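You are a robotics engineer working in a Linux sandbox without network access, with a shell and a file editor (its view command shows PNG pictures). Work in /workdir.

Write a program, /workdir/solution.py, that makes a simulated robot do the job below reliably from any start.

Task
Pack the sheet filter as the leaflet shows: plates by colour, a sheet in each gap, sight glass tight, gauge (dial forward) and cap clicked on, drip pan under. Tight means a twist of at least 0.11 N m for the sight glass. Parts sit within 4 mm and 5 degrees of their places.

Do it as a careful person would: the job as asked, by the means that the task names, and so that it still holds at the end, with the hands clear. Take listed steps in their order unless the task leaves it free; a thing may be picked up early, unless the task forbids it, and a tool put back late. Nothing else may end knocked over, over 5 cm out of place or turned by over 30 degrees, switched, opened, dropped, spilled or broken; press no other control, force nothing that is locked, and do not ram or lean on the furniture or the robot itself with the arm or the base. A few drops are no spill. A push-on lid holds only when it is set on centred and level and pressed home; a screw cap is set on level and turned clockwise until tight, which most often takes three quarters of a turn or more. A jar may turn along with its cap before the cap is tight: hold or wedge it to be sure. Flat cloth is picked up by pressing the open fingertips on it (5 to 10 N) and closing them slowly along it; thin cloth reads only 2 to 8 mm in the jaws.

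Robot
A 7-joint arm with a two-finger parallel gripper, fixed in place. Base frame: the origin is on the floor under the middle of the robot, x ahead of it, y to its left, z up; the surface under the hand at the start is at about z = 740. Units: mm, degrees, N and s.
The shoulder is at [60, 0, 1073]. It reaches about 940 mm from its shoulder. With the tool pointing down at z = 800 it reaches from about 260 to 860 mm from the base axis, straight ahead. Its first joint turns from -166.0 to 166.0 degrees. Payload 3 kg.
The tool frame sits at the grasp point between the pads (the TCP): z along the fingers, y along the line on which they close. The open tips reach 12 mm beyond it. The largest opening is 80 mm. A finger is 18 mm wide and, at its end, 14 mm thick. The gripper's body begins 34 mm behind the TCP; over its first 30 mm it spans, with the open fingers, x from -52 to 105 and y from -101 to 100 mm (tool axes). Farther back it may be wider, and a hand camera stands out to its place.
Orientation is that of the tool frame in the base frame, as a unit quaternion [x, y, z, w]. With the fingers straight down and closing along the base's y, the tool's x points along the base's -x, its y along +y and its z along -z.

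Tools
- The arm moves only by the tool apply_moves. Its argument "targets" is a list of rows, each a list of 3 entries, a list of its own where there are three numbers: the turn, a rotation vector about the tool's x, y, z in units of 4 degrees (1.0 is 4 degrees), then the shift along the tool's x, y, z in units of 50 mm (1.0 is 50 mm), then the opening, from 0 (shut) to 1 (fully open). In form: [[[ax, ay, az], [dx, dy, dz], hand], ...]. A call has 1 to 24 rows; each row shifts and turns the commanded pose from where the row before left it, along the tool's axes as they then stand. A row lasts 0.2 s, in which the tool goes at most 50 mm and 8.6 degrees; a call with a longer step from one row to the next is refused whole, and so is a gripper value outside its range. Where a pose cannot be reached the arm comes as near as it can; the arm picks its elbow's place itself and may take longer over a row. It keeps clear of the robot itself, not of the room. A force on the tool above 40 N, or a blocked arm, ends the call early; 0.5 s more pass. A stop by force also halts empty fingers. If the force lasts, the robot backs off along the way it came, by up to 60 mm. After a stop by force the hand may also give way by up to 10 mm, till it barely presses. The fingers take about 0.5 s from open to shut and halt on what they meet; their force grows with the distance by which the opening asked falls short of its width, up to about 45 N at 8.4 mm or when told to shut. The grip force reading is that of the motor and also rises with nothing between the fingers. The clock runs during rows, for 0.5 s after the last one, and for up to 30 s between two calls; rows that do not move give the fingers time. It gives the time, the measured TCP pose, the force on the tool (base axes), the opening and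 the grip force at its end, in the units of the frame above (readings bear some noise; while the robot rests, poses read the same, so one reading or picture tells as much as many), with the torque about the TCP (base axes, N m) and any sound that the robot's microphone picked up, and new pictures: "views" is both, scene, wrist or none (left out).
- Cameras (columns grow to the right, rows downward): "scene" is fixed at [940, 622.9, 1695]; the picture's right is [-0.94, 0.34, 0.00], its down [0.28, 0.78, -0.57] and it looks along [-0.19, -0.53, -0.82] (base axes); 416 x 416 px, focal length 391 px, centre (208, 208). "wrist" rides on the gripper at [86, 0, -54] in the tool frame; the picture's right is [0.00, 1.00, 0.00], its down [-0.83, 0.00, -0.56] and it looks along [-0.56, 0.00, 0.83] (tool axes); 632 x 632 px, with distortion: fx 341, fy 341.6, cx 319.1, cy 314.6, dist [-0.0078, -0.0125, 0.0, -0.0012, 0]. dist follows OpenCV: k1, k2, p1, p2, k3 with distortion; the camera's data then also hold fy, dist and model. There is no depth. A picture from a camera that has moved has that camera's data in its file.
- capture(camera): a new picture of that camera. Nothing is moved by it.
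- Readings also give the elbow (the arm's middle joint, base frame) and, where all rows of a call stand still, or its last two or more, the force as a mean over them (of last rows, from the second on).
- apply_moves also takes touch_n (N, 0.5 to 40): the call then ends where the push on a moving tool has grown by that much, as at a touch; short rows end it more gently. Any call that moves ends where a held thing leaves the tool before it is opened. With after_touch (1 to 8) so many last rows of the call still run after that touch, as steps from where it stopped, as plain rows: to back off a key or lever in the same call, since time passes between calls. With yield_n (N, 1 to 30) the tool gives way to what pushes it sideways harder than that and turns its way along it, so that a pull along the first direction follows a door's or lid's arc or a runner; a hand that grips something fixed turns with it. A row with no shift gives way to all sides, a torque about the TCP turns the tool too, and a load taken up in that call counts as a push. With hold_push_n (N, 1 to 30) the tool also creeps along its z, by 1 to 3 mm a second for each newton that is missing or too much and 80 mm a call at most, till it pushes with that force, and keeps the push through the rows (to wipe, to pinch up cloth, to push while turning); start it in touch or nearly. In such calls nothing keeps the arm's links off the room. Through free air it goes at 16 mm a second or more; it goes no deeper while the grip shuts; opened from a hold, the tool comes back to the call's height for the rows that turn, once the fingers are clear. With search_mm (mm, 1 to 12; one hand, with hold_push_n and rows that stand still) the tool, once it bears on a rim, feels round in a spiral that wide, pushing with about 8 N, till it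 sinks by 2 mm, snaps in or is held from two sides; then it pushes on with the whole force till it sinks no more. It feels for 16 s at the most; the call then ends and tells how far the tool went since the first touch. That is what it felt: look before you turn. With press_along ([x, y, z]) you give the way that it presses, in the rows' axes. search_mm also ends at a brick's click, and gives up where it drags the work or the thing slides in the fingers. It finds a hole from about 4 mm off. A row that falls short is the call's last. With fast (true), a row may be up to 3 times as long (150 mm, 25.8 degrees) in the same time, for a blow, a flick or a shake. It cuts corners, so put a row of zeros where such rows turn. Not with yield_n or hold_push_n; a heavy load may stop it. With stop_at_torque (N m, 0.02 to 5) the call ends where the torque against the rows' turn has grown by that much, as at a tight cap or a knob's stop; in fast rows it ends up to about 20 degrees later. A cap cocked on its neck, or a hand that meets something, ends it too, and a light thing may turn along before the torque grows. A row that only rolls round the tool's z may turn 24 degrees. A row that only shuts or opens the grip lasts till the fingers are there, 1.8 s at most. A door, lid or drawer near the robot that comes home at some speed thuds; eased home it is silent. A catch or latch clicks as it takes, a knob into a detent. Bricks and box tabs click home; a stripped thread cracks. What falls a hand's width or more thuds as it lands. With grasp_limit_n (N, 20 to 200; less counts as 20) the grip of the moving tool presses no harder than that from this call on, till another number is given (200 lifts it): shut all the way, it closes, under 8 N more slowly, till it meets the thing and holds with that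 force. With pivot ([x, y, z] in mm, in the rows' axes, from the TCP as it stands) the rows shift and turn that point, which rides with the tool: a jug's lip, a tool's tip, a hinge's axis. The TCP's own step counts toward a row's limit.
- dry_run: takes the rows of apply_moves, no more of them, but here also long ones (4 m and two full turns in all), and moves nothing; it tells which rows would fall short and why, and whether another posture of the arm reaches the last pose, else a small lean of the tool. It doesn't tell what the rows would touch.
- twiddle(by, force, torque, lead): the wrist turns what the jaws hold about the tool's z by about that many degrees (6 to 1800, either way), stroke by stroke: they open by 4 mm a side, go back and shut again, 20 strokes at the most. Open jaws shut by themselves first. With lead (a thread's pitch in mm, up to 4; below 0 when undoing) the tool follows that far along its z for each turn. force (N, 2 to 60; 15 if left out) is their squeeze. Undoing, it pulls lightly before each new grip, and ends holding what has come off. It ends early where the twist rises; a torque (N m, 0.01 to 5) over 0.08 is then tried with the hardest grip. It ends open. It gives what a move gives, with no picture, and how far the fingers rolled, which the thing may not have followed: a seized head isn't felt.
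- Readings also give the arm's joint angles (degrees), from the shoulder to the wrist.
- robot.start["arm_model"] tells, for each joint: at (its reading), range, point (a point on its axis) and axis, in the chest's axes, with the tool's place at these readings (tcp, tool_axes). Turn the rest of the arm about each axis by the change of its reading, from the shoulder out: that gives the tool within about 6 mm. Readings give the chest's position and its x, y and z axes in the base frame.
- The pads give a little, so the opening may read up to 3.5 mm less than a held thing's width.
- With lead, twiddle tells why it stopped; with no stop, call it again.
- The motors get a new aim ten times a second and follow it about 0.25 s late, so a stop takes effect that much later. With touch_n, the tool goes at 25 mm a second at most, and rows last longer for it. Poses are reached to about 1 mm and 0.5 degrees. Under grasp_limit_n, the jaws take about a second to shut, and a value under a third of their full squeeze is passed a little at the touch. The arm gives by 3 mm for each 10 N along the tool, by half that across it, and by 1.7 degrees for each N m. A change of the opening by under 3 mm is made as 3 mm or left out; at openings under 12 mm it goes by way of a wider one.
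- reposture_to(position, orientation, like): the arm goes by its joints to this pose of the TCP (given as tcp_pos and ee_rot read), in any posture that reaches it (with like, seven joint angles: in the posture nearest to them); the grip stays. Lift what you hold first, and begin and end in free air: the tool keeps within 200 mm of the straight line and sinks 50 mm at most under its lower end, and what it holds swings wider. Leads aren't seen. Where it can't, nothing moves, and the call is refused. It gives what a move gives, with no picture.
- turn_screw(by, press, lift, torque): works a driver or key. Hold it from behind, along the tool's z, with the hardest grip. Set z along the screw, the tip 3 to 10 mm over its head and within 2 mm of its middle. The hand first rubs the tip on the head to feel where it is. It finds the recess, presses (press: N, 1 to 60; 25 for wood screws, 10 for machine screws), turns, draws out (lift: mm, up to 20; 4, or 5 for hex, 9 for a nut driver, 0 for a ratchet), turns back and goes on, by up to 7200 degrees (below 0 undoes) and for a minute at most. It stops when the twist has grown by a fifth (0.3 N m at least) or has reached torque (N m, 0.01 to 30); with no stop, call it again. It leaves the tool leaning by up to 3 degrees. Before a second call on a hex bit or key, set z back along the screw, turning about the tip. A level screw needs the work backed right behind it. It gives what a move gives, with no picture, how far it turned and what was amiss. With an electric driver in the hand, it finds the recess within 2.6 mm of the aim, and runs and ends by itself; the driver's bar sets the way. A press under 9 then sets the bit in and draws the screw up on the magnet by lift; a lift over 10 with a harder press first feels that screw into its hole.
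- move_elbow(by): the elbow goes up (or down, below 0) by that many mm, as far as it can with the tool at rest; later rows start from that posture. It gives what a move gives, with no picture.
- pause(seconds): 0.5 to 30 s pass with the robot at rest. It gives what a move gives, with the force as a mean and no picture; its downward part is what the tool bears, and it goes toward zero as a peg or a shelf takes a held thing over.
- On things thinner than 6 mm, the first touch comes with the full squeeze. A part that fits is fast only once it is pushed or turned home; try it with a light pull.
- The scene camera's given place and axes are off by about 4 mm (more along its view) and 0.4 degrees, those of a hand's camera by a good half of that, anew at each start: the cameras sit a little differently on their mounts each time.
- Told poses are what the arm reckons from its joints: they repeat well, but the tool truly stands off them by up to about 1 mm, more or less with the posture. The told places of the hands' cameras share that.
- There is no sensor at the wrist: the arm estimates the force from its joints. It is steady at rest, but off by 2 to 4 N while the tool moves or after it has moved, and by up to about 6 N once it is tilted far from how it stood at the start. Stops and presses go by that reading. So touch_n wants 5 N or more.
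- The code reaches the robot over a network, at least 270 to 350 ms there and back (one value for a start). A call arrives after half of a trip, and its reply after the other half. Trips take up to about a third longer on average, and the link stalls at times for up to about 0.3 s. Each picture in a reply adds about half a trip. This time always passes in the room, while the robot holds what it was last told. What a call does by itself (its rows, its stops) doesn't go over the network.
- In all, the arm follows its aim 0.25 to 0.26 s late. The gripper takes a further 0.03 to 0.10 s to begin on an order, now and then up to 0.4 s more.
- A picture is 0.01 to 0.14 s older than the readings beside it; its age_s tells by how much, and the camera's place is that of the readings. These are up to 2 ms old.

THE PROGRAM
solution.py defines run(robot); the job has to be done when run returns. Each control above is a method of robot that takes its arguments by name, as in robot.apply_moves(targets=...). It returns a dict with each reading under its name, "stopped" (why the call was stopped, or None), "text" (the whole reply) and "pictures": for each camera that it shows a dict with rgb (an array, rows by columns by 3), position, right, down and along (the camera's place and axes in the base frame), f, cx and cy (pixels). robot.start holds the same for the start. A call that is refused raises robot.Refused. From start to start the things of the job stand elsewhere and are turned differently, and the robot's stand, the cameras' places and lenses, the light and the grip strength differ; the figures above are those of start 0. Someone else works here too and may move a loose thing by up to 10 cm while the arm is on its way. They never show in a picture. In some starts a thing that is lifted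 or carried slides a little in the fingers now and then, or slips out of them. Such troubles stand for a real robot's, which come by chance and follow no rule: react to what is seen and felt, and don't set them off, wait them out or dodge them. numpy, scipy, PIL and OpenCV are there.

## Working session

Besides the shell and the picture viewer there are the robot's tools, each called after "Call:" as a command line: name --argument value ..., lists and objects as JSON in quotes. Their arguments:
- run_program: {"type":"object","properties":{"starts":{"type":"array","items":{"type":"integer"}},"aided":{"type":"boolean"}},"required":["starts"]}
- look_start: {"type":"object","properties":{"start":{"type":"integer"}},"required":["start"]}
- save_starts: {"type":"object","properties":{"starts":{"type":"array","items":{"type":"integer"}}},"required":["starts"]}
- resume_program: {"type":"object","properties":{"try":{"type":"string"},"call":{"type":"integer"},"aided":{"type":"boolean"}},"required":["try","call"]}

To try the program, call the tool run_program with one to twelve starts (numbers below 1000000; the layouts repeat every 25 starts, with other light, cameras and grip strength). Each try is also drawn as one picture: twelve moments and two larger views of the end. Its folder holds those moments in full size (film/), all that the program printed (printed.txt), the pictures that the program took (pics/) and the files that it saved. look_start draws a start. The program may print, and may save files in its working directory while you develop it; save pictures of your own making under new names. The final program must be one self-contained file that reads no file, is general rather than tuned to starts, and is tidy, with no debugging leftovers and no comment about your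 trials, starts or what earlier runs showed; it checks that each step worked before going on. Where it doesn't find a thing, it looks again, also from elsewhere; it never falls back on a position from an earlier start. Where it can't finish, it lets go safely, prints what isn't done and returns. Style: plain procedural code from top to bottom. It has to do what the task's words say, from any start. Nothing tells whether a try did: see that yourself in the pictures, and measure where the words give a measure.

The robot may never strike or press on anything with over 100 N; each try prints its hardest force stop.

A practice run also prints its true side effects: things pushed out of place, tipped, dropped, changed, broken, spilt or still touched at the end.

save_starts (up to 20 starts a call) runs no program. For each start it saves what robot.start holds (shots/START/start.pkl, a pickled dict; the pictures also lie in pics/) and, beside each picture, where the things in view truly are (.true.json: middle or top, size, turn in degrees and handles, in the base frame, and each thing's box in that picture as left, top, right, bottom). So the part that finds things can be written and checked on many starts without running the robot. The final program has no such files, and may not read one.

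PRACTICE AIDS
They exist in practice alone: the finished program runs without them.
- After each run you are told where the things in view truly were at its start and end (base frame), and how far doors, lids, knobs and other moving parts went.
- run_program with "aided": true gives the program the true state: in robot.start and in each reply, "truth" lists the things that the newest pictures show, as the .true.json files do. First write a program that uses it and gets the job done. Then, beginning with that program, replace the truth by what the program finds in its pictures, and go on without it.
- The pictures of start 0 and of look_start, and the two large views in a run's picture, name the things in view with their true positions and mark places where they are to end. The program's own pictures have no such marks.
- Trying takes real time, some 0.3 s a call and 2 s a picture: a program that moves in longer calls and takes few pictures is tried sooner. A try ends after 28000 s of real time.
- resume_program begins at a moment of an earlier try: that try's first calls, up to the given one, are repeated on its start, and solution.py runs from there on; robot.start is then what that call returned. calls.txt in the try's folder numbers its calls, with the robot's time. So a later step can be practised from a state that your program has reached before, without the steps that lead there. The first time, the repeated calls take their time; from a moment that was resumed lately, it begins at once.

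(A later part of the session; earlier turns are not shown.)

Call:
run_program --starts '[1070,1071,1077,1084,1073,1061,1064,1069,1072,1068]'

```text
start 1070: the program ran to its end; ended at 856 s after 356 calls; force stops 0; side effects: none; picture: runs/047_start1070/film.png
truly, at the start (base frame, mm): inlet plate middle [796.0, 316.0, 813.0], turned -106.0 degrees; outlet plate middle [769.0, 219.0, 813.0], turned -106.0 degrees; inlet plate middle [783.0, 267.0, 813.0], turned -106.0 degrees; outlet plate middle [755.0, 171.0, 813.0], turned -106.0 degrees; filter sheet middle [492.0, 266.0, 810.0], turned -105.0 degrees; filter sheet middle [482.0, 229.0, 810.0], turned -105.0 degrees; filter sheet middle [472.0, 192.0, 810.0], turned -105.0 degrees; filter sheet middle [462.0, 156.0, 810.0], turned -105.0 degrees; filter sheet middle [452.0, 119.0, 810.0], turned -105.0 degrees; drip pan middle [600.0, -219.0, 755.0], turned -94.0 degrees; pressure gauge middle [604.0, -438.0, 790.0], turned -72.0 degrees; sight glass middle [678.0, -414.0, 787.0], turned -72.0 degrees; vent cap middle [758.0, -375.0, 757.0], turned -4.0 degrees; sheet holder middle [472.0, 192.0, 757.0], turned -105.0 degrees
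truly, at the end (base frame, mm): inlet plate middle [660.0, 3.0, 843.0], turned -90.0 degrees; outlet plate middle [660.0, -22.0, 843.0], turned -90.0 degrees; inlet plate middle [660.0, -49.0, 843.0], turned -90.0 degrees; outlet plate middle [660.0, -73.0, 843.0], turned -90.0 degrees; filter sheet middle [659.0, 18.0, 840.0], turned -90.0 degrees; filter sheet middle [660.0, -9.0, 840.0], turned -90.0 degrees; filter sheet middle [660.0, -35.0, 840.0], turned -90.0 degrees; filter sheet middle [660.0, -61.0, 840.0], turned -90.0 degrees; filter sheet middle [660.0, -86.0, 840.0], turned -90.0 degrees; drip pan middle [641.0, -34.0, 755.0], turned -90.0 degrees; pressure gauge middle [662.0, 79.0, 895.0], turned -90.0 degrees; sight glass middle [660.0, -149.0, 891.0], turned -44.0 degrees; vent cap middle [660.0, -149.0, 928.0], turned -151.0 degrees; sheet holder middle [472.0, 192.0, 757.0], turned -105.0 degrees
The filter is packed.
1170 s 276 MB

start 1071: the program ran to its end; ended at 907 s after 418 calls; force stops 0; side effects: none; picture: runs/047_start1071/film.png
truly, at the start (base frame, mm): inlet plate middle [485.0, -268.0, 813.0], turned 99.0 degrees; outlet plate middle [469.0, -169.0, 813.0], turned 99.0 degrees; inlet plate middle [477.0, -218.0, 813.0], turned 99.0 degrees; outlet plate middle [460.0, -120.0, 813.0], turned 99.0 degrees; filter sheet middle [708.0, -300.0, 810.0], turned 106.0 degrees; filter sheet middle [697.0, -263.0, 810.0], turned 106.0 degrees; filter sheet middle [687.0, -227.0, 810.0], turned 106.0 degrees; filter sheet middle [677.0, -190.0, 810.0], turned 106.0 degrees; filter sheet middle [666.0, -154.0, 810.0], turned 106.0 degrees; drip pan middle [716.0, 242.0, 755.0], turned 104.0 degrees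; pressure gauge middle [744.0, 382.0, 790.0], turned 88.0 degrees; sight glass middle [654.0, 398.0, 764.0], turned -16.0 degrees; vent cap middle [591.0, 404.0, 757.0], turned -30.0 degrees; plate holder middle [473.0, -194.0, 753.0], turned 99.0 degrees; sheet holder middle [687.0, -227.0, 757.0], turned 106.0 degrees
truly, at the end (base frame, mm): inlet plate middle [589.0, -3.0, 843.0], turned 90.0 degrees; outlet plate middle [589.0, 22.0, 843.0], turned 90.0 degrees; inlet plate middle [590.0, 49.0, 843.0], turned 90.0 degrees; outlet plate middle [589.0, 74.0, 843.0], turned 90.0 degrees; filter sheet middle [590.0, -17.0, 840.0], turned 90.0 degrees; filter sheet middle [590.0, 9.0, 840.0], turned 90.0 degrees; filter sheet middle [590.0, 35.0, 840.0], turned 90.0 degrees; filter sheet middle [590.0, 61.0, 840.0], turned 90.0 degrees; filter sheet middle [590.0, 87.0, 840.0], turned 90.0 degrees; drip pan middle [607.0, 35.0, 755.0], turned 90.0 degrees; pressure gauge middle [588.0, -79.0, 895.0], turned 90.0 degrees; sight glass middle [590.0, 149.0, 891.0], turned -141.0 degrees; vent cap middle [590.0, 149.0, 928.0], turned -16.0 degrees; plate holder middle [473.0, -194.0, 753.0], turned 99.0 degrees
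The filter is packed.
1221 s 271 MB

start 1077: the program ran to its end; ended at 979 s after 419 calls; force stops 0; side effects: none; picture: runs/047_start1077/film.png
truly, at the start (base frame, mm): inlet plate middle [793.0, 357.0, 813.0], turned -90.0 degrees; outlet plate middle [794.0, 257.0, 813.0], turned -90.0 degrees; inlet plate middle [793.0, 307.0, 813.0], turned -90.0 degrees; outlet plate middle [794.0, 207.0, 813.0], turned -90.0 degrees; filter sheet middle [496.0, 279.0, 810.0], turned -98.0 degrees; filter sheet middle [491.0, 242.0, 810.0], turned -98.0 degrees; filter sheet middle [486.0, 204.0, 810.0], turned -98.0 degrees; filter sheet middle [481.0, 166.0, 810.0], turned -98.0 degrees; filter sheet middle [476.0, 129.0, 810.0], turned -98.0 degrees; drip pan middle [636.0, -99.0, 755.0], turned -95.0 degrees; pressure gauge middle [607.0, -215.0, 790.0], turned -108.0 degrees; sight glass middle [701.0, -240.0, 764.0], turned -13.0 degrees; vent cap middle [747.0, -261.0, 757.0], turned -108.0 degrees; sheet holder middle [486.0, 204.0, 757.0], turned -98.0 degrees
truly, at the end (base frame, mm): inlet plate middle [661.0, 103.0, 843.0], turned -90.0 degrees; outlet plate middle [661.0, 78.0, 843.0], turned -90.0 degrees; inlet plate middle [661.0, 52.0, 843.0], turned -90.0 degrees; outlet plate middle [661.0, 26.0, 843.0], turned -90.0 degrees; filter sheet middle [661.0, 117.0, 840.0], turned -90.0 degrees; filter sheet middle [661.0, 90.0, 840.0], turned -90.0 degrees; filter sheet middle [661.0, 65.0, 840.0], turned -90.0 degrees; filter sheet middle [660.0, 40.0, 840.0], turned -90.0 degrees; filter sheet middle [659.0, 13.0, 840.0], turned -90.0 degrees; drip pan middle [642.0, 65.0, 755.0], turned -90.0 degrees; pressure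 gauge middle [662.0, 179.0, 895.0], turned -90.0 degrees; sight glass middle [660.0, -49.0, 891.0], turned 115.0 degrees; vent cap middle [660.0, -49.0, 928.0], turned -141.0 degrees; sheet holder middle [486.0, 230.0, 757.0], turned -96.0 degrees
The filter is packed.
1340 s 277 MB

start 1084: the program ran to its end; ended at 924 s after 391 calls; force stops 0; side effects: none; picture: runs/047_start1084/film.png
truly, at the start (base frame, mm): inlet plate middle [733.0, 412.0, 813.0], turned -69.0 degrees; outlet plate middle [769.0, 319.0, 813.0], turned -69.0 degrees; inlet plate middle [751.0, 365.0, 813.0], turned -69.0 degrees; outlet plate middle [787.0, 272.0, 813.0], turned -69.0 degrees; filter sheet middle [501.0, 315.0, 810.0], turned -83.0 degrees; filter sheet middle [506.0, 277.0, 810.0], turned -83.0 degrees; filter sheet middle [510.0, 239.0, 810.0], turned -83.0 degrees; filter sheet middle [515.0, 202.0, 810.0], turned -83.0 degrees; filter sheet middle [519.0, 164.0, 810.0], turned -83.0 degrees; drip pan middle [619.0, -124.0, 755.0], turned 73.0 degrees; pressure gauge middle [594.0, -255.0, 752.0], turned -17.0 degrees; sight glass middle [713.0, -287.0, 776.0], turned -79.0 degrees; vent cap middle [736.0, -282.0, 757.0], turned -79.0 degrees; sheet holder middle [510.0, 239.0, 757.0], turned -83.0 degrees
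truly, at the end (base frame, mm): inlet plate middle [660.0, 103.0, 843.0], turned -90.0 degrees; outlet plate middle [660.0, 78.0, 843.0], turned -90.0 degrees; inlet plate middle [661.0, 51.0, 843.0], turned -90.0 degrees; outlet plate middle [659.0, 26.0, 843.0], turned -90.0 degrees; filter sheet middle [661.0, 13.0, 840.0], turned -90.0 degrees; filter sheet middle [661.0, 39.0, 840.0], turned -90.0 degrees; filter sheet middle [660.0, 65.0, 840.0], turned -90.0 degrees; filter sheet middle [660.0, 91.0, 840.0], turned -90.0 degrees; filter sheet middle [661.0, 117.0, 840.0], turned -90.0 degrees; drip pan middle [641.0, 65.0, 755.0], turned -90.0 degrees; pressure gauge middle [662.0, 179.0, 895.0], turned -94.0 degrees; sight glass middle [660.0, -49.0, 891.0], turned -44.0 degrees; vent cap middle [660.0, -49.0, 928.0], turned 36.0 degrees
The filter is packed.
1355 s 274 MB

start 1073: the program ran to its end; ended at 828 s after 352 calls; force stops 0; side effects: none; picture: runs/047_start1073/film.png
truly, at the start (base frame, mm): inlet plate middle [848.0, 201.0, 813.0], turned -102.0 degrees; outlet plate middle [827.0, 103.0, 813.0], turned -102.0 degrees; inlet plate middle [838.0, 152.0, 813.0], turned -102.0 degrees; outlet plate middle [816.0, 55.0, 813.0], turned -102.0 degrees; filter sheet middle [559.0, 152.0, 810.0], turned -72.0 degrees; filter sheet middle [571.0, 116.0, 810.0], turned -72.0 degrees; filter sheet middle [583.0, 80.0, 810.0], turned -72.0 degrees; filter sheet middle [595.0, 44.0, 810.0], turned -72.0 degrees; filter sheet middle [607.0, 8.0, 810.0], turned -72.0 degrees; drip pan middle [545.0, -319.0, 755.0], turned -75.0 degrees; pressure gauge middle [544.0, -449.0, 756.0], turned 83.0 degrees; sight glass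 middle [615.0, -481.0, 787.0], turned -81.0 degrees; vent cap middle [684.0, -469.0, 757.0], turned -81.0 degrees; sheet holder middle [583.0, 80.0, 757.0], turned -72.0 degrees; plate holder middle [832.0, 128.0, 753.0], turned -102.0 degrees
truly, at the end (base frame, mm): inlet plate middle [660.0, -97.0, 843.0], turned -90.0 degrees; outlet plate middle [660.0, -121.0, 843.0], turned -90.0 degrees; inlet plate middle [659.0, -149.0, 843.0], turned -90.0 degrees; outlet plate middle [659.0, -173.0, 843.0], turned -90.0 degrees; filter sheet middle [660.0, -187.0, 840.0], turned -90.0 degrees; filter sheet middle [659.0, -161.0, 840.0], turned -90.0 degrees; filter sheet middle [661.0, -135.0, 840.0], turned -90.0 degrees; filter sheet middle [661.0, -109.0, 840.0], turned -90.0 degrees; filter sheet middle [660.0, -82.0, 840.0], turned -90.0 degrees; drip pan middle [640.0, -135.0, 755.0], turned -91.0 degrees; pressure gauge middle [662.0, -21.0, 895.0], turned -90.0 degrees; sight glass middle [660.0, -249.0, 891.0], turned -46.0 degrees; vent cap middle [660.0, -249.0, 928.0], turned -140.0 degrees; sheet holder middle [583.0, 80.0, 757.0], turned -72.0 degrees
The filter is packed.
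1216 s 271 MB

start 1061: the program ran to its end; ended at 1453 s after 652 calls; force stops 0; side effects: none; picture: runs/047_start1061/film.png
truly, at the start (base frame, mm): inlet plate middle [342.0, -487.0, 813.0], turned 74.0 degrees; outlet plate middle [370.0, -391.0, 813.0], turned 74.0 degrees; inlet plate middle [356.0, -439.0, 813.0], turned 74.0 degrees; outlet plate middle [384.0, -343.0, 813.0], turned 74.0 degrees; filter sheet middle [523.0, -641.0, 810.0], turned 61.0 degrees; filter sheet middle [541.0, -608.0, 810.0], turned 61.0 degrees; filter sheet middle [560.0, -575.0, 810.0], turned 61.0 degrees; filter sheet middle [578.0, -542.0, 810.0], turned 61.0 degrees; filter sheet middle [597.0, -508.0, 810.0], turned 61.0 degrees; drip pan middle [866.0, -295.0, 755.0], turned 40.0 degrees; pressure gauge middle [899.0, -193.0, 756.0], turned 15.0 degrees; sight glass middle [900.0, -103.0, 787.0], turned 26.0 degrees; vent cap middle [860.0, -58.0, 757.0], turned -53.0 degrees; leaflet middle [590.0, -93.0, 873.0], turned 46.0 degrees
truly, at the end (base frame, mm): inlet plate middle [591.0, -383.0, 843.0], turned 45.0 degrees; outlet plate middle [609.0, -365.0, 843.0], turned 45.0 degrees; inlet plate middle [628.0, -347.0, 843.0], turned 45.0 degrees; outlet plate middle [646.0, -329.0, 843.0], turned 45.0 degrees; filter sheet middle [582.0, -393.0, 840.0], turned 45.0 degrees; filter sheet middle [600.0, -374.0, 840.0], turned 45.0 degrees; filter sheet middle [619.0, -356.0, 840.0], turned 45.0 degrees; filter sheet middle [637.0, -338.0, 840.0], turned 45.0 degrees; filter sheet middle [656.0, -319.0, 840.0], turned 45.0 degrees; drip pan middle [634.0, -372.0, 755.0], turned 45.0 degrees; pressure gauge middle [537.0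, -436.0, 895.0], turned 47.0 degrees; sight glass middle [699.0, -276.0, 891.0], turned 44.0 degrees; vent cap middle [699.0, -276.0, 928.0], turned 122.0 degrees; leaflet middle [590.0, -93.0, 873.0], turned 46.0 degrees
The filter is packed.
1580 s 272 MB

start 1064: the program ran to its end; ended at 953 s after 407 calls; force stops 0; side effects: none; picture: runs/047_start1064/film.png
truly, at the start (base frame, mm): inlet plate middle [223.0, -420.0, 813.0], turned 30.0 degrees; outlet plate middle [309.0, -370.0, 813.0], turned 30.0 degrees; inlet plate middle [266.0, -395.0, 813.0], turned 30.0 degrees; outlet plate middle [353.0, -345.0, 813.0], turned 30.0 degrees; filter sheet middle [430.0, -619.0, 810.0], turned 46.0 degrees; filter sheet middle [456.0, -592.0, 810.0], turned 46.0 degrees; filter sheet middle [482.0, -564.0, 810.0], turned 46.0 degrees; filter sheet middle [509.0, -537.0, 810.0], turned 46.0 degrees; filter sheet middle [535.0, -509.0, 810.0], turned 46.0 degrees; drip pan middle [756.0, -258.0, 755.0], turned 10.0 degrees; pressure gauge middle [946.0, -122.0, 759.0], turned -128.0 degrees; sight glass middle [890.0, -96.0, 787.0], turned 44.0 degrees; vent cap middle [845.0, -32.0, 757.0], turned 74.0 degrees; leaflet middle [602.0, 71.0, 873.0], turned 51.0 degrees
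truly, at the end (base frame, mm): inlet plate middle [521.0, -313.0, 843.0], turned 45.0 degrees; outlet plate middle [539.0, -295.0, 843.0], turned 45.0 degrees; inlet plate middle [557.0, -277.0, 843.0], turned 45.0 degrees; outlet plate middle [575.0, -259.0, 843.0], turned 45.0 degrees; filter sheet middle [584.0, -250.0, 840.0], turned 45.0 degrees; filter sheet middle [566.0, -268.0, 840.0], turned 45.0 degrees; filter sheet middle [548.0, -287.0, 840.0], turned 45.0 degrees; filter sheet middle [529.0, -305.0, 840.0], turned 45.0 degrees; filter sheet middle [510.0, -322.0, 840.0], turned 45.0 degrees; drip pan middle [561.0, -299.0, 755.0], turned 44.0 degrees; pressure gauge middle [466.0, -366.0, 895.0], turned 44.0 degrees; sight glass middle [629.0, -206.0, 891.0], turned 104.0 degrees; vent cap middle [629.0, -206.0, 928.0], turned 115.0 degrees; leaflet middle [602.0, 71.0, 873.0], turned 51.0 degrees
The filter is packed.
1268 s 277 MB

start 1069: the program ran to its end; ended at 1156 s after 500 calls; force stops 0; side effects: none; picture: runs/047_start1069/film.png
truly, at the start (base frame, mm): inlet plate middle [499.0, -110.0, 813.0], turned 96.0 degrees; outlet plate middle [488.0, -11.0, 813.0], turned 96.0 degrees; inlet plate middle [493.0, -60.0, 813.0], turned 96.0 degrees; outlet plate middle [482.0, 39.0, 813.0], turned 96.0 degrees; filter sheet middle [641.0, -250.0, 810.0], turned 56.0 degrees; filter sheet middle [662.0, -218.0, 810.0], turned 56.0 degrees; filter sheet middle [683.0, -186.0, 810.0], turned 56.0 degrees; filter sheet middle [704.0, -155.0, 810.0], turned 56.0 degrees; filter sheet middle [726.0, -123.0, 810.0], turned 56.0 degrees; drip pan middle [754.0, 329.0, 755.0], turned 88.0 degrees; pressure gauge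 middle [622.0, 409.0, 764.0], turned -148.0 degrees; sight glass middle [720.0, 517.0, 787.0], turned 63.0 degrees; vent cap middle [658.0, 549.0, 757.0], turned 63.0 degrees; leaflet middle [499.0, 394.0, 873.0], turned 89.0 degrees
truly, at the end (base frame, mm): inlet plate middle [689.0, 96.0, 843.0], turned 90.0 degrees; outlet plate middle [689.0, 121.0, 843.0], turned 90.0 degrees; inlet plate middle [690.0, 148.0, 843.0], turned 90.0 degrees; outlet plate middle [690.0, 173.0, 843.0], turned 90.0 degrees; filter sheet middle [690.0, 187.0, 840.0], turned 90.0 degrees; filter sheet middle [690.0, 161.0, 840.0], turned 90.0 degrees; filter sheet middle [690.0, 135.0, 840.0], turned 90.0 degrees; filter sheet middle [690.0, 109.0, 840.0], turned 90.0 degrees; filter sheet middle [690.0, 82.0, 840.0], turned 90.0 degrees; drip pan middle [709.0, 135.0, 755.0], turned 90.0 degrees; pressure gauge middle [688.0, 21.0, 895.0], turned 90.0 degrees; sight glass middle [690.0, 249.0, 891.0], turned -169.0 degrees; vent cap middle [690.0, 249.0, 928.0], turned 123.0 degrees
The filter is packed.
1333 s 274 MB

start 1072: the program ran to its end; ended at 1134 s after 511 calls; force stops 0; side effects: none; picture: runs/047_start1072/film.png
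truly, at the start (base frame, mm): inlet plate middle [256.0, -552.0, 813.0], turned 43.0 degrees; outlet plate middle [329.0, -483.0, 813.0], turned 43.0 degrees; inlet plate middle [292.0, -517.0, 813.0], turned 43.0 degrees; outlet plate middle [365.0, -449.0, 813.0], turned 43.0 degrees; filter sheet middle [312.0, -700.0, 810.0], turned 35.0 degrees; filter sheet middle [343.0, -678.0, 810.0], turned 35.0 degrees; filter sheet middle [374.0, -656.0, 810.0], turned 35.0 degrees; filter sheet middle [405.0, -634.0, 810.0], turned 35.0 degrees; filter sheet middle [436.0, -612.0, 810.0], turned 35.0 degrees; drip pan middle [743.0, -368.0, 755.0], turned 35.0 degrees; pressure gauge middle [874.0, -196.0, 790.0], turned 44.0 degrees; sight glass middle [816.0, -157.0, 764.0], turned 30.0 degrees; vent cap middle [771.0, -91.0, 757.0], turned 44.0 degrees; leaflet middle [545.0, -104.0, 873.0], turned 44.0 degrees
truly, at the end (base frame, mm): inlet plate middle [521.0, -454.0, 843.0], turned 45.0 degrees; outlet plate middle [538.0, -436.0, 843.0], turned 45.0 degrees; inlet plate middle [557.0, -418.0, 843.0], turned 45.0 degrees; outlet plate middle [575.0, -399.0, 843.0], turned 45.0 degrees; filter sheet middle [511.0, -463.0, 840.0], turned 45.0 degrees; filter sheet middle [530.0, -446.0, 840.0], turned 45.0 degrees; filter sheet middle [548.0, -427.0, 840.0], turned 45.0 degrees; filter sheet middle [566.0, -409.0, 840.0], turned 45.0 degrees; filter sheet middle [585.0, -390.0, 840.0], turned 45.0 degrees; drip pan middle [562.0, -441.0, 755.0], turned 45.0 degrees; pressure gauge middle [466.0, -507.0, 895.0], turned 45.0 degrees; sight glass middle [629.0, -347.0, 891.0], turned 104.0 degrees; vent cap middle [629.0, -347.0, 928.0], turned -13.0 degrees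; leaflet middle [545.0, -104.0, 873.0], turned 44.0 degrees
The filter is packed.
1386 s 275 MB

start 1068: the program ran to its end; ended at 985 s after 425 calls; force stops 0; side effects: none; picture: runs/047_start1068/film.png
truly, at the start (base frame, mm): inlet plate middle [115.0, -517.0, 813.0], turned 41.0 degrees; outlet plate middle [190.0, -452.0, 813.0], turned 41.0 degrees; inlet plate middle [152.0, -484.0, 813.0], turned 41.0 degrees; outlet plate middle [228.0, -419.0, 813.0], turned 41.0 degrees; filter sheet middle [381.0, -603.0, 810.0], turned 25.0 degrees; filter sheet middle [415.0, -588.0, 810.0], turned 25.0 degrees; filter sheet middle [450.0, -572.0, 810.0], turned 25.0 degrees; filter sheet middle [484.0, -556.0, 810.0], turned 25.0 degrees; filter sheet middle [519.0, -540.0, 810.0], turned 25.0 degrees; drip pan middle [628.0, -243.0, 755.0], turned 73.0 degrees; pressure gauge middle [775.0, -116.0, 759.0], turned -95.0 degrees; sight glass middle [722.0, -104.0, 787.0], turned 59.0 degrees; vent cap middle [643.0, -62.0, 757.0], turned -173.0 degrees; plate holder middle [171.0, -468.0, 753.0], turned 41.0 degrees; leaflet middle [406.0, -109.0, 873.0], turned 45.0 degrees; sheet holder middle [450.0, -572.0, 757.0], turned 25.0 degrees
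truly, at the end (base frame, mm): inlet plate middle [450.0, -384.0, 843.0], turned 45.0 degrees; outlet plate middle [467.0, -365.0, 843.0], turned 45.0 degrees; inlet plate middle [487.0, -347.0, 843.0], turned 45.0 degrees; outlet plate middle [505.0, -329.0, 843.0], turned 45.0 degrees; filter sheet middle [514.0, -320.0, 840.0], turned 45.0 degrees; filter sheet middle [497.0, -339.0, 840.0], turned 45.0 degrees; filter sheet middle [478.0, -358.0, 840.0], turned 45.0 degrees; filter sheet middle [460.0, -375.0, 840.0], turned 45.0 degrees; filter sheet middle [441.0, -394.0, 840.0], turned 45.0 degrees; drip pan middle [489.0, -371.0, 755.0], turned 46.0 degrees; pressure gauge middle [395.0, -436.0, 895.0], turned 45.0 degrees; sight glass middle [558.0, -276.0, 891.0], turned 86.0 degrees; vent cap middle [558.0, -276.0, 928.0], turned 147.0 degrees
The filter is packed.
1195 s 276 MB
```

```bash
cd /workdir; grep -E "^(stroke|confirm. drip|TROUBLE|room)" runs/047_start1061/log.txt | tail -12 | cut -c1-150; for r in 047_start1084 046_start1059 046_start1034 046_start1051 047_start1061; do echo == $r; grep -E "gauge|^touches|no snap" runs/$r/log.txt | grep -v "^plan" | tail -9 | cut -c1-150; done; python3 dev/sm.py 047 300 | grep -E "TROUBLE|STOP"
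```

```text
confirm1 drip pan moved [0.5 0. ] colour 0.66 0.80 [ -0.5 -37.4   0.4] yaw -0.2 tilt 0.3
confirm1 drip pan moved [1.4 0.2] colour 0.54 0.71 [ -0.3 -25.4   0. ] yaw -0.3 tilt 0.3
stroke -25 to -23 grip [ -7. -99.  18.] lean 0.0 o0
confirm1 drip pan moved [0.3 0. ] colour 0.48 0.65 [ -0.1 -25.6   0. ] yaw -0.3 tilt 0.3
confirm1 drip pan moved [1.3 0.3] colour 0.52 0.66 [ -0.4 -23.2   0.4] yaw -0.5 tilt 0.1
TROUBLE there is no room to move the drip pan on
confirm2 drip pan moved [0.8 0.5] colour 0.42 0.80 [  0.4 -23.5   0. ] yaw 0.0 tilt 0.0
stroke -24 to -22 grip [ -7. -99.  18.] lean 0.0 o0
confirm1 drip pan moved [1.1 0.4] colour 0.49 0.71 [ -0.  -22.5   0. ] yaw -0.4 tilt 0.0
confirm1 drip pan moved [1.2 0.2] colour 0.45 0.64 [ -0.7 -23.2   2.1] yaw -0.3 tilt 0.7
TROUBLE there is no room to move the drip pan on
confirm2 drip pan moved [1.5 0.3] colour 0.41 0.80 [  0.4 -22.3   0. ] yaw 0.0 tilt 0.0
== 047_start1084
gauge 0.66 [356.  -79.1  10.7] yaw 73.1 tilt 89.6
confirm2 gauge moved [0.5 2.9] colour 0.94 0.67 [356.5 -79.   11.4] yaw 73.0 tilt 90.8
confirm1 gauge moved [0.6 1.1] colour 0.88 0.62 [356.8 -79.5  13.5] yaw 71.9 tilt 90.8
took gauge lean 40 drop 0 o64
in hand gauge 0.40 [-1.   0.2  0.8] [ 0.8  0.1 -0.7]
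touches at 2.5
confirm1 gauge moved [0.3 0.2] colour 0.66 0.51 [-113.5    0.6  115.1] yaw -0.1 tilt 0.4
touches at 4.7
touches at 2.9
== 046_start1059
gauge 0.69 [356.1 -79.   11. ] yaw 73.3 tilt 89.8
confirm2 gauge moved [1.5 2.4] colour 0.95 0.64 [356.1 -79.2  12.7] yaw 73.0 tilt 91.4
confirm1 gauge moved [0.6 0.1] colour 0.94 0.60 [355.5 -79.2  13.5] yaw 73.1 tilt 91.4
took gauge lean 50 drop 0 o64
in hand gauge 0.49 [-0.9 -0.2  0.4] [-0.   0.1  0. ]
touches at 2.8
confirm1 gauge moved [0.5 0.2] colour 0.77 0.64 [-114.7    0.7  116.6] yaw -0.7 tilt 0.2
touches at 5.1
touches at 2.5
== 046_start1034
gauge 0.68 [356.1 -79.   12.2] yaw 73.3 tilt 90.6
confirm2 gauge moved [0.4 1.7] colour 0.91 0.65 [356.2 -79.2  12.5] yaw 73.1 tilt 90.9
confirm1 gauge moved [1.1 0.5] colour 0.93 0.60 [355.5 -80.1  12.7] yaw 72.6 tilt 90.9
took gauge lean 50 drop 0 o64
in hand gauge 0.43 [-0.8  0.1 -0.1] [ 0.1  0.1 -0.1]
touches at 2.3
confirm1 gauge moved [0.5 0.5] colour 0.59 0.55 [-114.6    0.   115.8] yaw 0.5 tilt 0.4
touches at 5.6
touches at 2.9
== 046_start1051
in hand gauge 0.61 [-0.2  0.6  0. ] [ 0.  -0.   4.5]
confirm2 gauge moved [2.2 4.5] colour 0.89 0.70 [149.2  51.3  10.6] yaw -91.4 tilt 90.9
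confirm1 gauge moved [0.9 0.4] colour 0.77 0.61 [150.1  51.   13.5] yaw -91.7 tilt 90.9
took gauge lean 40 drop 0 o64
in hand gauge 0.47 [-0.   0.3  1.3] [ 0.9  0.  -0.7]
touches at 3.2
confirm1 gauge moved [0.6 0.4] colour 0.71 0.57 [-114.3   -1.1  116.5] yaw -0.5 tilt 0.5
touches at 4.8
touches at 3.1
== 047_start1061
in hand gauge 0.39 [0.1 0.3 2.7] [-0.1 -0.4 -0.5]
confirm2 gauge moved [3.9 4.3] colour 0.76 0.78 [-184.4   30.1   11.5] yaw -49.0 tilt 89.8
confirm1 gauge moved [1.2 0.1] colour 0.88 0.75 [-185.5   29.9   11.5] yaw -49.0 tilt 89.8
took gauge lean 50 drop 0 o64
in hand gauge 0.64 [ 1.3  0.1 -0.3] [ 0.3 -4.1 -0.4]
touches at 2.1
confirm1 gauge moved [0.2 0.2] colour 0.90 0.54 [-114.8    0.2  115.1] yaw 0.1 tilt 0.9
touches at 4.5
touches at 2.4
## 047_start1068 gauge 0.35; STOP second blue  [89] 2stopped in row 4: the held thing left the tool; the commanded pose is now the measured one; TROUBLE the second blue plate slipped out of the fingers; 2 second blue plate mv5.4 col0.39 sh0.27; second blue off 293.0 3.9; STOP second blue  [110] stopped in row 4: the
## 047_start1069 2 sheet 2 mv4.8 col0.09 sh0.88; 2 sheet 3 mv4.7 col0.1 sh0.93; 2 sheet 5 mv5.4 col0.66 sh0.97; hand drip pan 0.79 -0.3 -0.5 4.8 0 -3 0.1; plan gauge: direct inf best 167 of 193 here 2 there 247; plan sight glass: direct inf best 93 of 55 here 8 there 1; STOP sight glass  [299] stopped: the held thin
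## 047_start1071 cap 0.31; 2 sheet 2 mv3.3 col0.85 sh0.91; 2 sight glass mv8.0 col0.69 sh0.57; plan sight glass: direct inf best 214 of 109 here 2 there 1; 1 sight glass mv2.4 col0.61 sh0.3; TROUBLE the sight glass is not where it was; plan sight glass: direct inf best 203 of 109 here 12 there 1; 1 sight glass mv2.4
## 047_start1072 2 sheet 4 mv4.2 col0.64 sh0.99; 1 drip pan mv2.6 col0.38 sh0.11; TROUBLE the drip pan is not where it was; 2 drip pan mv72.3 col0.78 sh0.91; drip pan off 172.6 10.7; 2 gauge mv4.6 col0.91 sh0.77; 2 sight glass mv2.4 col0.51 sh0.37; plan sight glass: direct inf best 266 of 109 here 6 there 1; plan si
```

```bash
cd /workdir; ls dev dev/src; wc -l dev/src/*.py; cat solution.py
```

```text
dev:
__pycache__
armov.py
ba.py
build.sh
capflip.py
cast.py
cast2.py
data.py
dbg.py
devsol.py
dragx.py
e1.py
e2.py
e3.py
ed.py
elbow.py
final.py
final_out.py
fix.pkl
found.pkl
fr.py
frames.pkl
frames2.pkl
geo.py
gt.pkl
harness.py
hv.py
inhand.py
inhand2.py
kin.py
kin.sh
kv.py
leaferr.py
lf.py
lg.sh
lib.py
m1.py
m2.py
m3.py
m4.py
main.py
mont.py
opt.py
ov.py
panfit.py
panfit2.py
panmap.py
pfit.py
rec.py
shots.py
slips.py
sm.py
src
st.py
st2.pkl
surveys
sv.py
t.py
t1.py
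t2.py
t3.py
t4.py
t5.py
t6.py
top.py
tr.py
unused.py
vis.py
why.py
wrap.py

dev/src:
a_geometry.py
b_shapes.py
c_arm.py
d_motion.py
e_pictures.py
f_fitting.py
g_search.py
h_survey.py
i_grips.py
j_handling.py
k_steps.py
z_dev.py
  137 dev/src/a_geometry.py
  179 dev/src/b_shapes.py
  133 dev/src/c_arm.py
  146 dev/src/d_motion.py
   88 dev/src/e_pictures.py
   94 dev/src/f_fitting.py
  173 dev/src/g_search.py
  113 dev/src/h_survey.py
  171 dev/src/i_grips.py
  279 dev/src/j_handling.py
  244 dev/src/k_steps.py
   26 dev/src/z_dev.py
 1783 total
import sys; sys.path.insert(0,'/workdir/dev')
from wrap import *
def run(robot): go(robot,seed=False)
```

```bash
cd /workdir; cat dev/src/k_steps.py
```

```text
# ---------------------------------------------------------------- the steps

def slot_in(job, goal):
    """Lowers a plate into its slot, or a sheet into its gap."""
    held, nudges = job["held"], ((0, 0), (0.9, 0), (-0.9, 0), (0, 2), (0, -2))
    if held["shape"] is SHEET:
        set_down(job, goal, nudges, ledge=TABLE + 146.5)
        held["pose"] = inverse(tool_pose(job)) @ goal
    else:
        set_down(job, goal, nudges, 5)


def press(job, rows, force, **options):
    """Pushes the held thing straight down with a steady force."""
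    send(job, rest_rows(job, rows), hold_push_n=force, press_along=(-job["aim"][2, :3]).tolist(), **options)
    job["aim"] = tool_pose(job)
    check_hold(job)


def height_over(job, goal):
    return (tool_pose(job) @ job["held"]["pose"])[2, 3] - goal[2, 3]


def seat(job, goal):
    """Lowers the held thing onto its stud or into its socket, and feels round for that if it comes down on the rim."""
    for x, y in NUDGES:
        look_in_hand(job)
        if height_over(job, goal) > 10:
            slide(job, carrying(job, goal @ flat(x, y, 0), job["held"]["shape"]["lift"]))
            slide(job, carrying(job, goal @ flat(x, y, 0), 18), 15)
        feel_to(job, raised(job["aim"], min(0, 3 - height_over(job, goal))), 7)
        log(job, f"touches at {height_over(job, goal):.1f}")
        if height_over(job, goal) > 8:
            press(job, 12, 9, search_mm=4)
        if height_over(job, goal) < 8:
            return
        slide(job, raised(job["aim"], 30), 15)
    raise Trouble(f"the {job['held']['name']} doesn't find its seat")


def click_on(job, goal):
    """Presses the held thing home till it clicks, or till it holds against a light pull."""
    for _ in range(3):
        job["clicked"] = False
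        seat(job, goal)
        for force in (14, 22, 30):
            if not job["clicked"]:
                press(job, 8, force)
        press(job, 8, 1)
        if job["clicked"] or slide(job, raised(job["aim"], 8), 4, touch_n=6) and height_over(job, goal) < 2.5:
            return
        log(job, f"no snap at {height_over(job, goal):.1f}")
        slide(job, raised(job["aim"], 30), 15)
    raise Trouble(f"the {job['held']['name']} doesn't click on")


def screw_on(job, goal):
    """Sets the sight glass on its stud and turns it clockwise till it has twice held against the full twist."""
    seat(job, goal)
    stops = 0
    for _ in range(6):
        job["reply"] = job["robot"].twiddle(by=720, force=20, torque=0.25, lead=1.6)
        job["aim"], job["hand"] = tool_pose(job), width(job) / 80
        stops = stops + 1 if "torque" in str(job["reply"]["stopped"]) else 0
        if stops == 2:
            return
    raise Trouble("the sight glass doesn't come tight")


def rate_strokes(job, grips, poses, need):
    """The cost of taking the pan from the first of its poses to each of the others, for grips of one opening.

    The hand has to be able to draw back anywhere on that way."""
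    tools = poses @ np.array([grip["pose"] for grip in grips])[:, None]
    opening, asides = grips[0]["opening"], np.array([grip["aside"] for grip in grips])[:, None]
    along = rate_paths(job, tools, opening, ("drip pan",), need)
    for distance in (8, 17, 34, 50):
        some = np.flatnonzero(np.isfinite(along[:, 2]))
        back = way_out(job, tools[some], distance, asides[some])
        along[some] = np.maximum(along[some], rate_paths(job, back, opening, ("drip pan",), need))
    return along[:, 1:]


def plan_stroke(job, travelled, need=1.0):
    """The grip, or the press of the fingers, that takes the pan furthest along its way under the filter, and how far.

    As the hand draws back it steps away from the filter, as far as the pan's front wall lets it."""
    start, best = job["things"]["drip pan"][1], (-np.inf, None, None)
    stops = np.linspace(travelled, PAN_HOME, int(abs(PAN_HOME - travelled) / 3) + 2)
    poses = np.array([start] + [on_filter(job, 0, y, 1) for y in stops])
    choice = [grip | dict(aside=12 if y < -50 else np.clip(y + 28, 0, 12))
              for grip in PAN["grips"] + PAN_PUSHES + pad_grips(job, "drip pan") for y in [grip["pose"][1, 3]]]
    for opening in {grip["opening"] for grip in choice}:
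        alike = [grip for grip in choice if grip["opening"] == opening]
        for grips in (alike[k:k + 1000] for k in range(0, len(alike), 1000)):
            for grip, costs in zip(grips, rate_strokes(job, grips, poses, need)):
                count = np.isfinite(costs).sum()
                merit = (count + 5 * (count == len(stops))) / (100 + costs[count - 1] + 2 * grip["cost"])
                if count > 1 and merit > best[0]:
                    best = merit, grip, stops[count - 1]
    if best[1] is None and need < -1:
        raise Trouble("there is no room to move the drip pan on")
    return best[1:] if best[1] else plan_stroke(job, travelled, need - 1.5)


def clear_entry(job):
    """Pushes the empty sheet holder a little aside if its end stands where the pan has to go in."""
    shape, T = job["things"]["sheet holder"]
    lane = np.vstack([carry(on_filter(job, 0, y, 0), PAN["at"]) for y in (PAN_ENTRY, PAN_ENTRY + 50)])
    gaps = [distance_to([(shape, T @ flat(-shift, 0, 0))], lane).min() for shift in range(40)]
    if gaps[0] > 4:
        return
    shift = next((shift for shift, gap in enumerate(gaps) if gap > 12), 40)
    paths = np.array([[drawn_back(T @ push), T @ push, T @ flat(-shift - 15, 0, 0) @ push] for push in HOLDER_PUSHES])
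    cost = rate_paths(job, paths[:, :2], 0)[:, -1] + rate_paths(job, paths, 0, ("sheet holder",))[:, -1]
    if np.isinf(cost.min()):
        raise Trouble("the sheet holder is in the drip pan's way")
    above, beside, end = paths[cost.argmin()]
    log(job, f"room: push holder {shift} {cost.min().round()} {HOLDER_PUSHES[cost.argmin()][:3, 1:].T.round(1).tolist()}")
    set_opening(job, 0)
    travel(job, above)
    if feel_to(job, beside) < 2.5:
        job["things"]["sheet holder"] = shape, T @ flat(feel_to(job, end, 12) - shift, 0, 0)
    slide(job, pose(8 * T[:3, 0]) @ drawn_back(job["aim"], 4))
    go_out(job)


def fetch_pan(job):
    bring(job, "drip pan", on_filter(job, 0, PAN_ENTRY, 0), set_down)


def fittings_bar_pan(job):
    """Whether the gauge and the sight glass, once they are on, would keep the arm from fetching the pan."""
    fitted = {name: (shape, on_filter(job, *PLACES[name]))
              for name, shape in (("gauge", GAUGE), ("sight glass", GLASS), ("cap", CAP))}
    later = job | dict(things=job["things"] | fitted)
    ends = job["things"]["drip pan"][1], on_filter(job, 0, PAN_ENTRY, 0)
    return np.isinf(link(*[rate_grips(later, "drip pan", T, PAN["grips"], need=3) for T in ends])[0])


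def make_stroke(job, grip, end):
    """Moves the pan along its way: held in the jaws, drawn by the fingers pressed on it, or pushed by its knob."""
    name, goal = "drip pan", on_filter(job, 0, end, 0)
    missing = (goal - job["things"][name][1])[:3, 3] * (1, 1, 0)
    if grip["thickness"]:
        take_hold(job, name, grip)
        slide(job, carrying(job, goal @ flat(0, -missing @ goal[:3, 1], 1.5)), 5)
        feel_to(job, carrying(job, goal, 1.5))
        slide(job, raised(job["aim"], -1.5))
        release(job)
    elif grip["opening"] == PAD_OPENING:
        drag(job, name, grip, missing)
    else:
        close_in(job, name, grip)
        feel_to(job, goal @ grip["pose"])
        job["things"][name] = PAN, tool_pose(job) @ inverse(grip["pose"])
        go_out(job, grip["aside"])


def slide_pan_under(job):
    """Sets the pan down in front of the filter and moves it in, changing the hold as often as the room demands."""
    name, slack, reason = "drip pan", 1, "the drip pan doesn't go under"
    locate(job, name)
    for _ in range(30):
        travelled = (inverse(on_filter(job, 0, 0, 0)) @ job["things"][name][1])[1, 3]
        try:
            if not pan_on_its_way(job):
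                fetch_pan(job)
                continue
            if travelled > PAN_HOME - min(slack, 3):
                return
            grip, end = plan_stroke(job, travelled)
            log(job, f"stroke {travelled:.0f} to {end:.0f} grip {grip['pose'][:3, 3].round()} lean {grip['lean']} o{grip['opening']}")
            make_stroke(job, grip, end)
            slack += 0.6 * (end > PAN_HOME - 1)
            if confirm(job, name, [take_picture(job)], (4, 4, 0, 0, 0, 3), 0.55, PAN["doubts"]):
                continue
        except Trouble as trouble:
            log(job, "TROUBLE", trouble)
            reason, slack = str(trouble), slack + 0.6
            if job["held"]:
                release(job)
            let_go(job)
        locate(job, name)
    raise Trouble(reason)


def fit_part(job, name):
    """One step of the leaflet."""
    goal = on_filter(job, *PLACES[name])
    if name in PLATES + SHEETS:
        bring(job, name, goal, slot_in, most_lean=40)
    elif name == "gauge":
        clear_entry(job)
        if fittings_bar_pan(job):
            locate(job, "drip pan")
            fetch_pan(job)
        locate(job, "sight glass")
        locate(job, name)
        bring(job, name, goal, click_on)
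    elif name == "sight glass":
        locate(job, name)
        bring(job, name, goal, screw_on, most_lean=0)
    elif name == "cap":
        job["things"].setdefault(name, (CAP, job["things"]["board"][1] @ flat(0, 70, 7)))
        locate(job, name)
        bring(job, name, goal, click_on, most_lean=60)
    else:
        slide_pan_under(job)


def insist(job, step, *details):
    """Does a step. If it fails, frees the hand and does it once more."""
    try:
        step(job, *details)
    except (Trouble, job["robot"].Refused) as trouble:  # DEVAS
        log(job, "TROUBLE again:", trouble)
        let_go(job)
        step(job, *details)


def run(robot):
    start = robot.start
    job = dict(robot=robot, reply=start, arm=make_arm(start), things={}, homes={}, floor=TABLE + 265, held=None,
               hand=1.0, clicked=False, hindered=[], correction=np.eye(4), left=list(PLACES))
    rest = job["aim"] = tool_pose(job)
    job["mount"] = inverse(rest) @ camera_pose(start["pictures"]["wrist"])
    job["balance"] = white_balance(start["pictures"]["wrist"])
    try:
        insist(job, survey)
        while job["left"]:
            insist(job, fit_part, job["left"][0])
            job["left"].pop(0)
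        print("The filter is packed.")
    except (Trouble, robot.Refused) as trouble:
        print(f"Stopped: {trouble}. Not done: {', '.join(job['left'])}.")
    try:
        if job["held"]:
            let_go(job)
        insist(job, travel, raised(rest, 60))
    except (Trouble, robot.Refused) as trouble:
        print(f"The hand stays where it is: {trouble}.")
```

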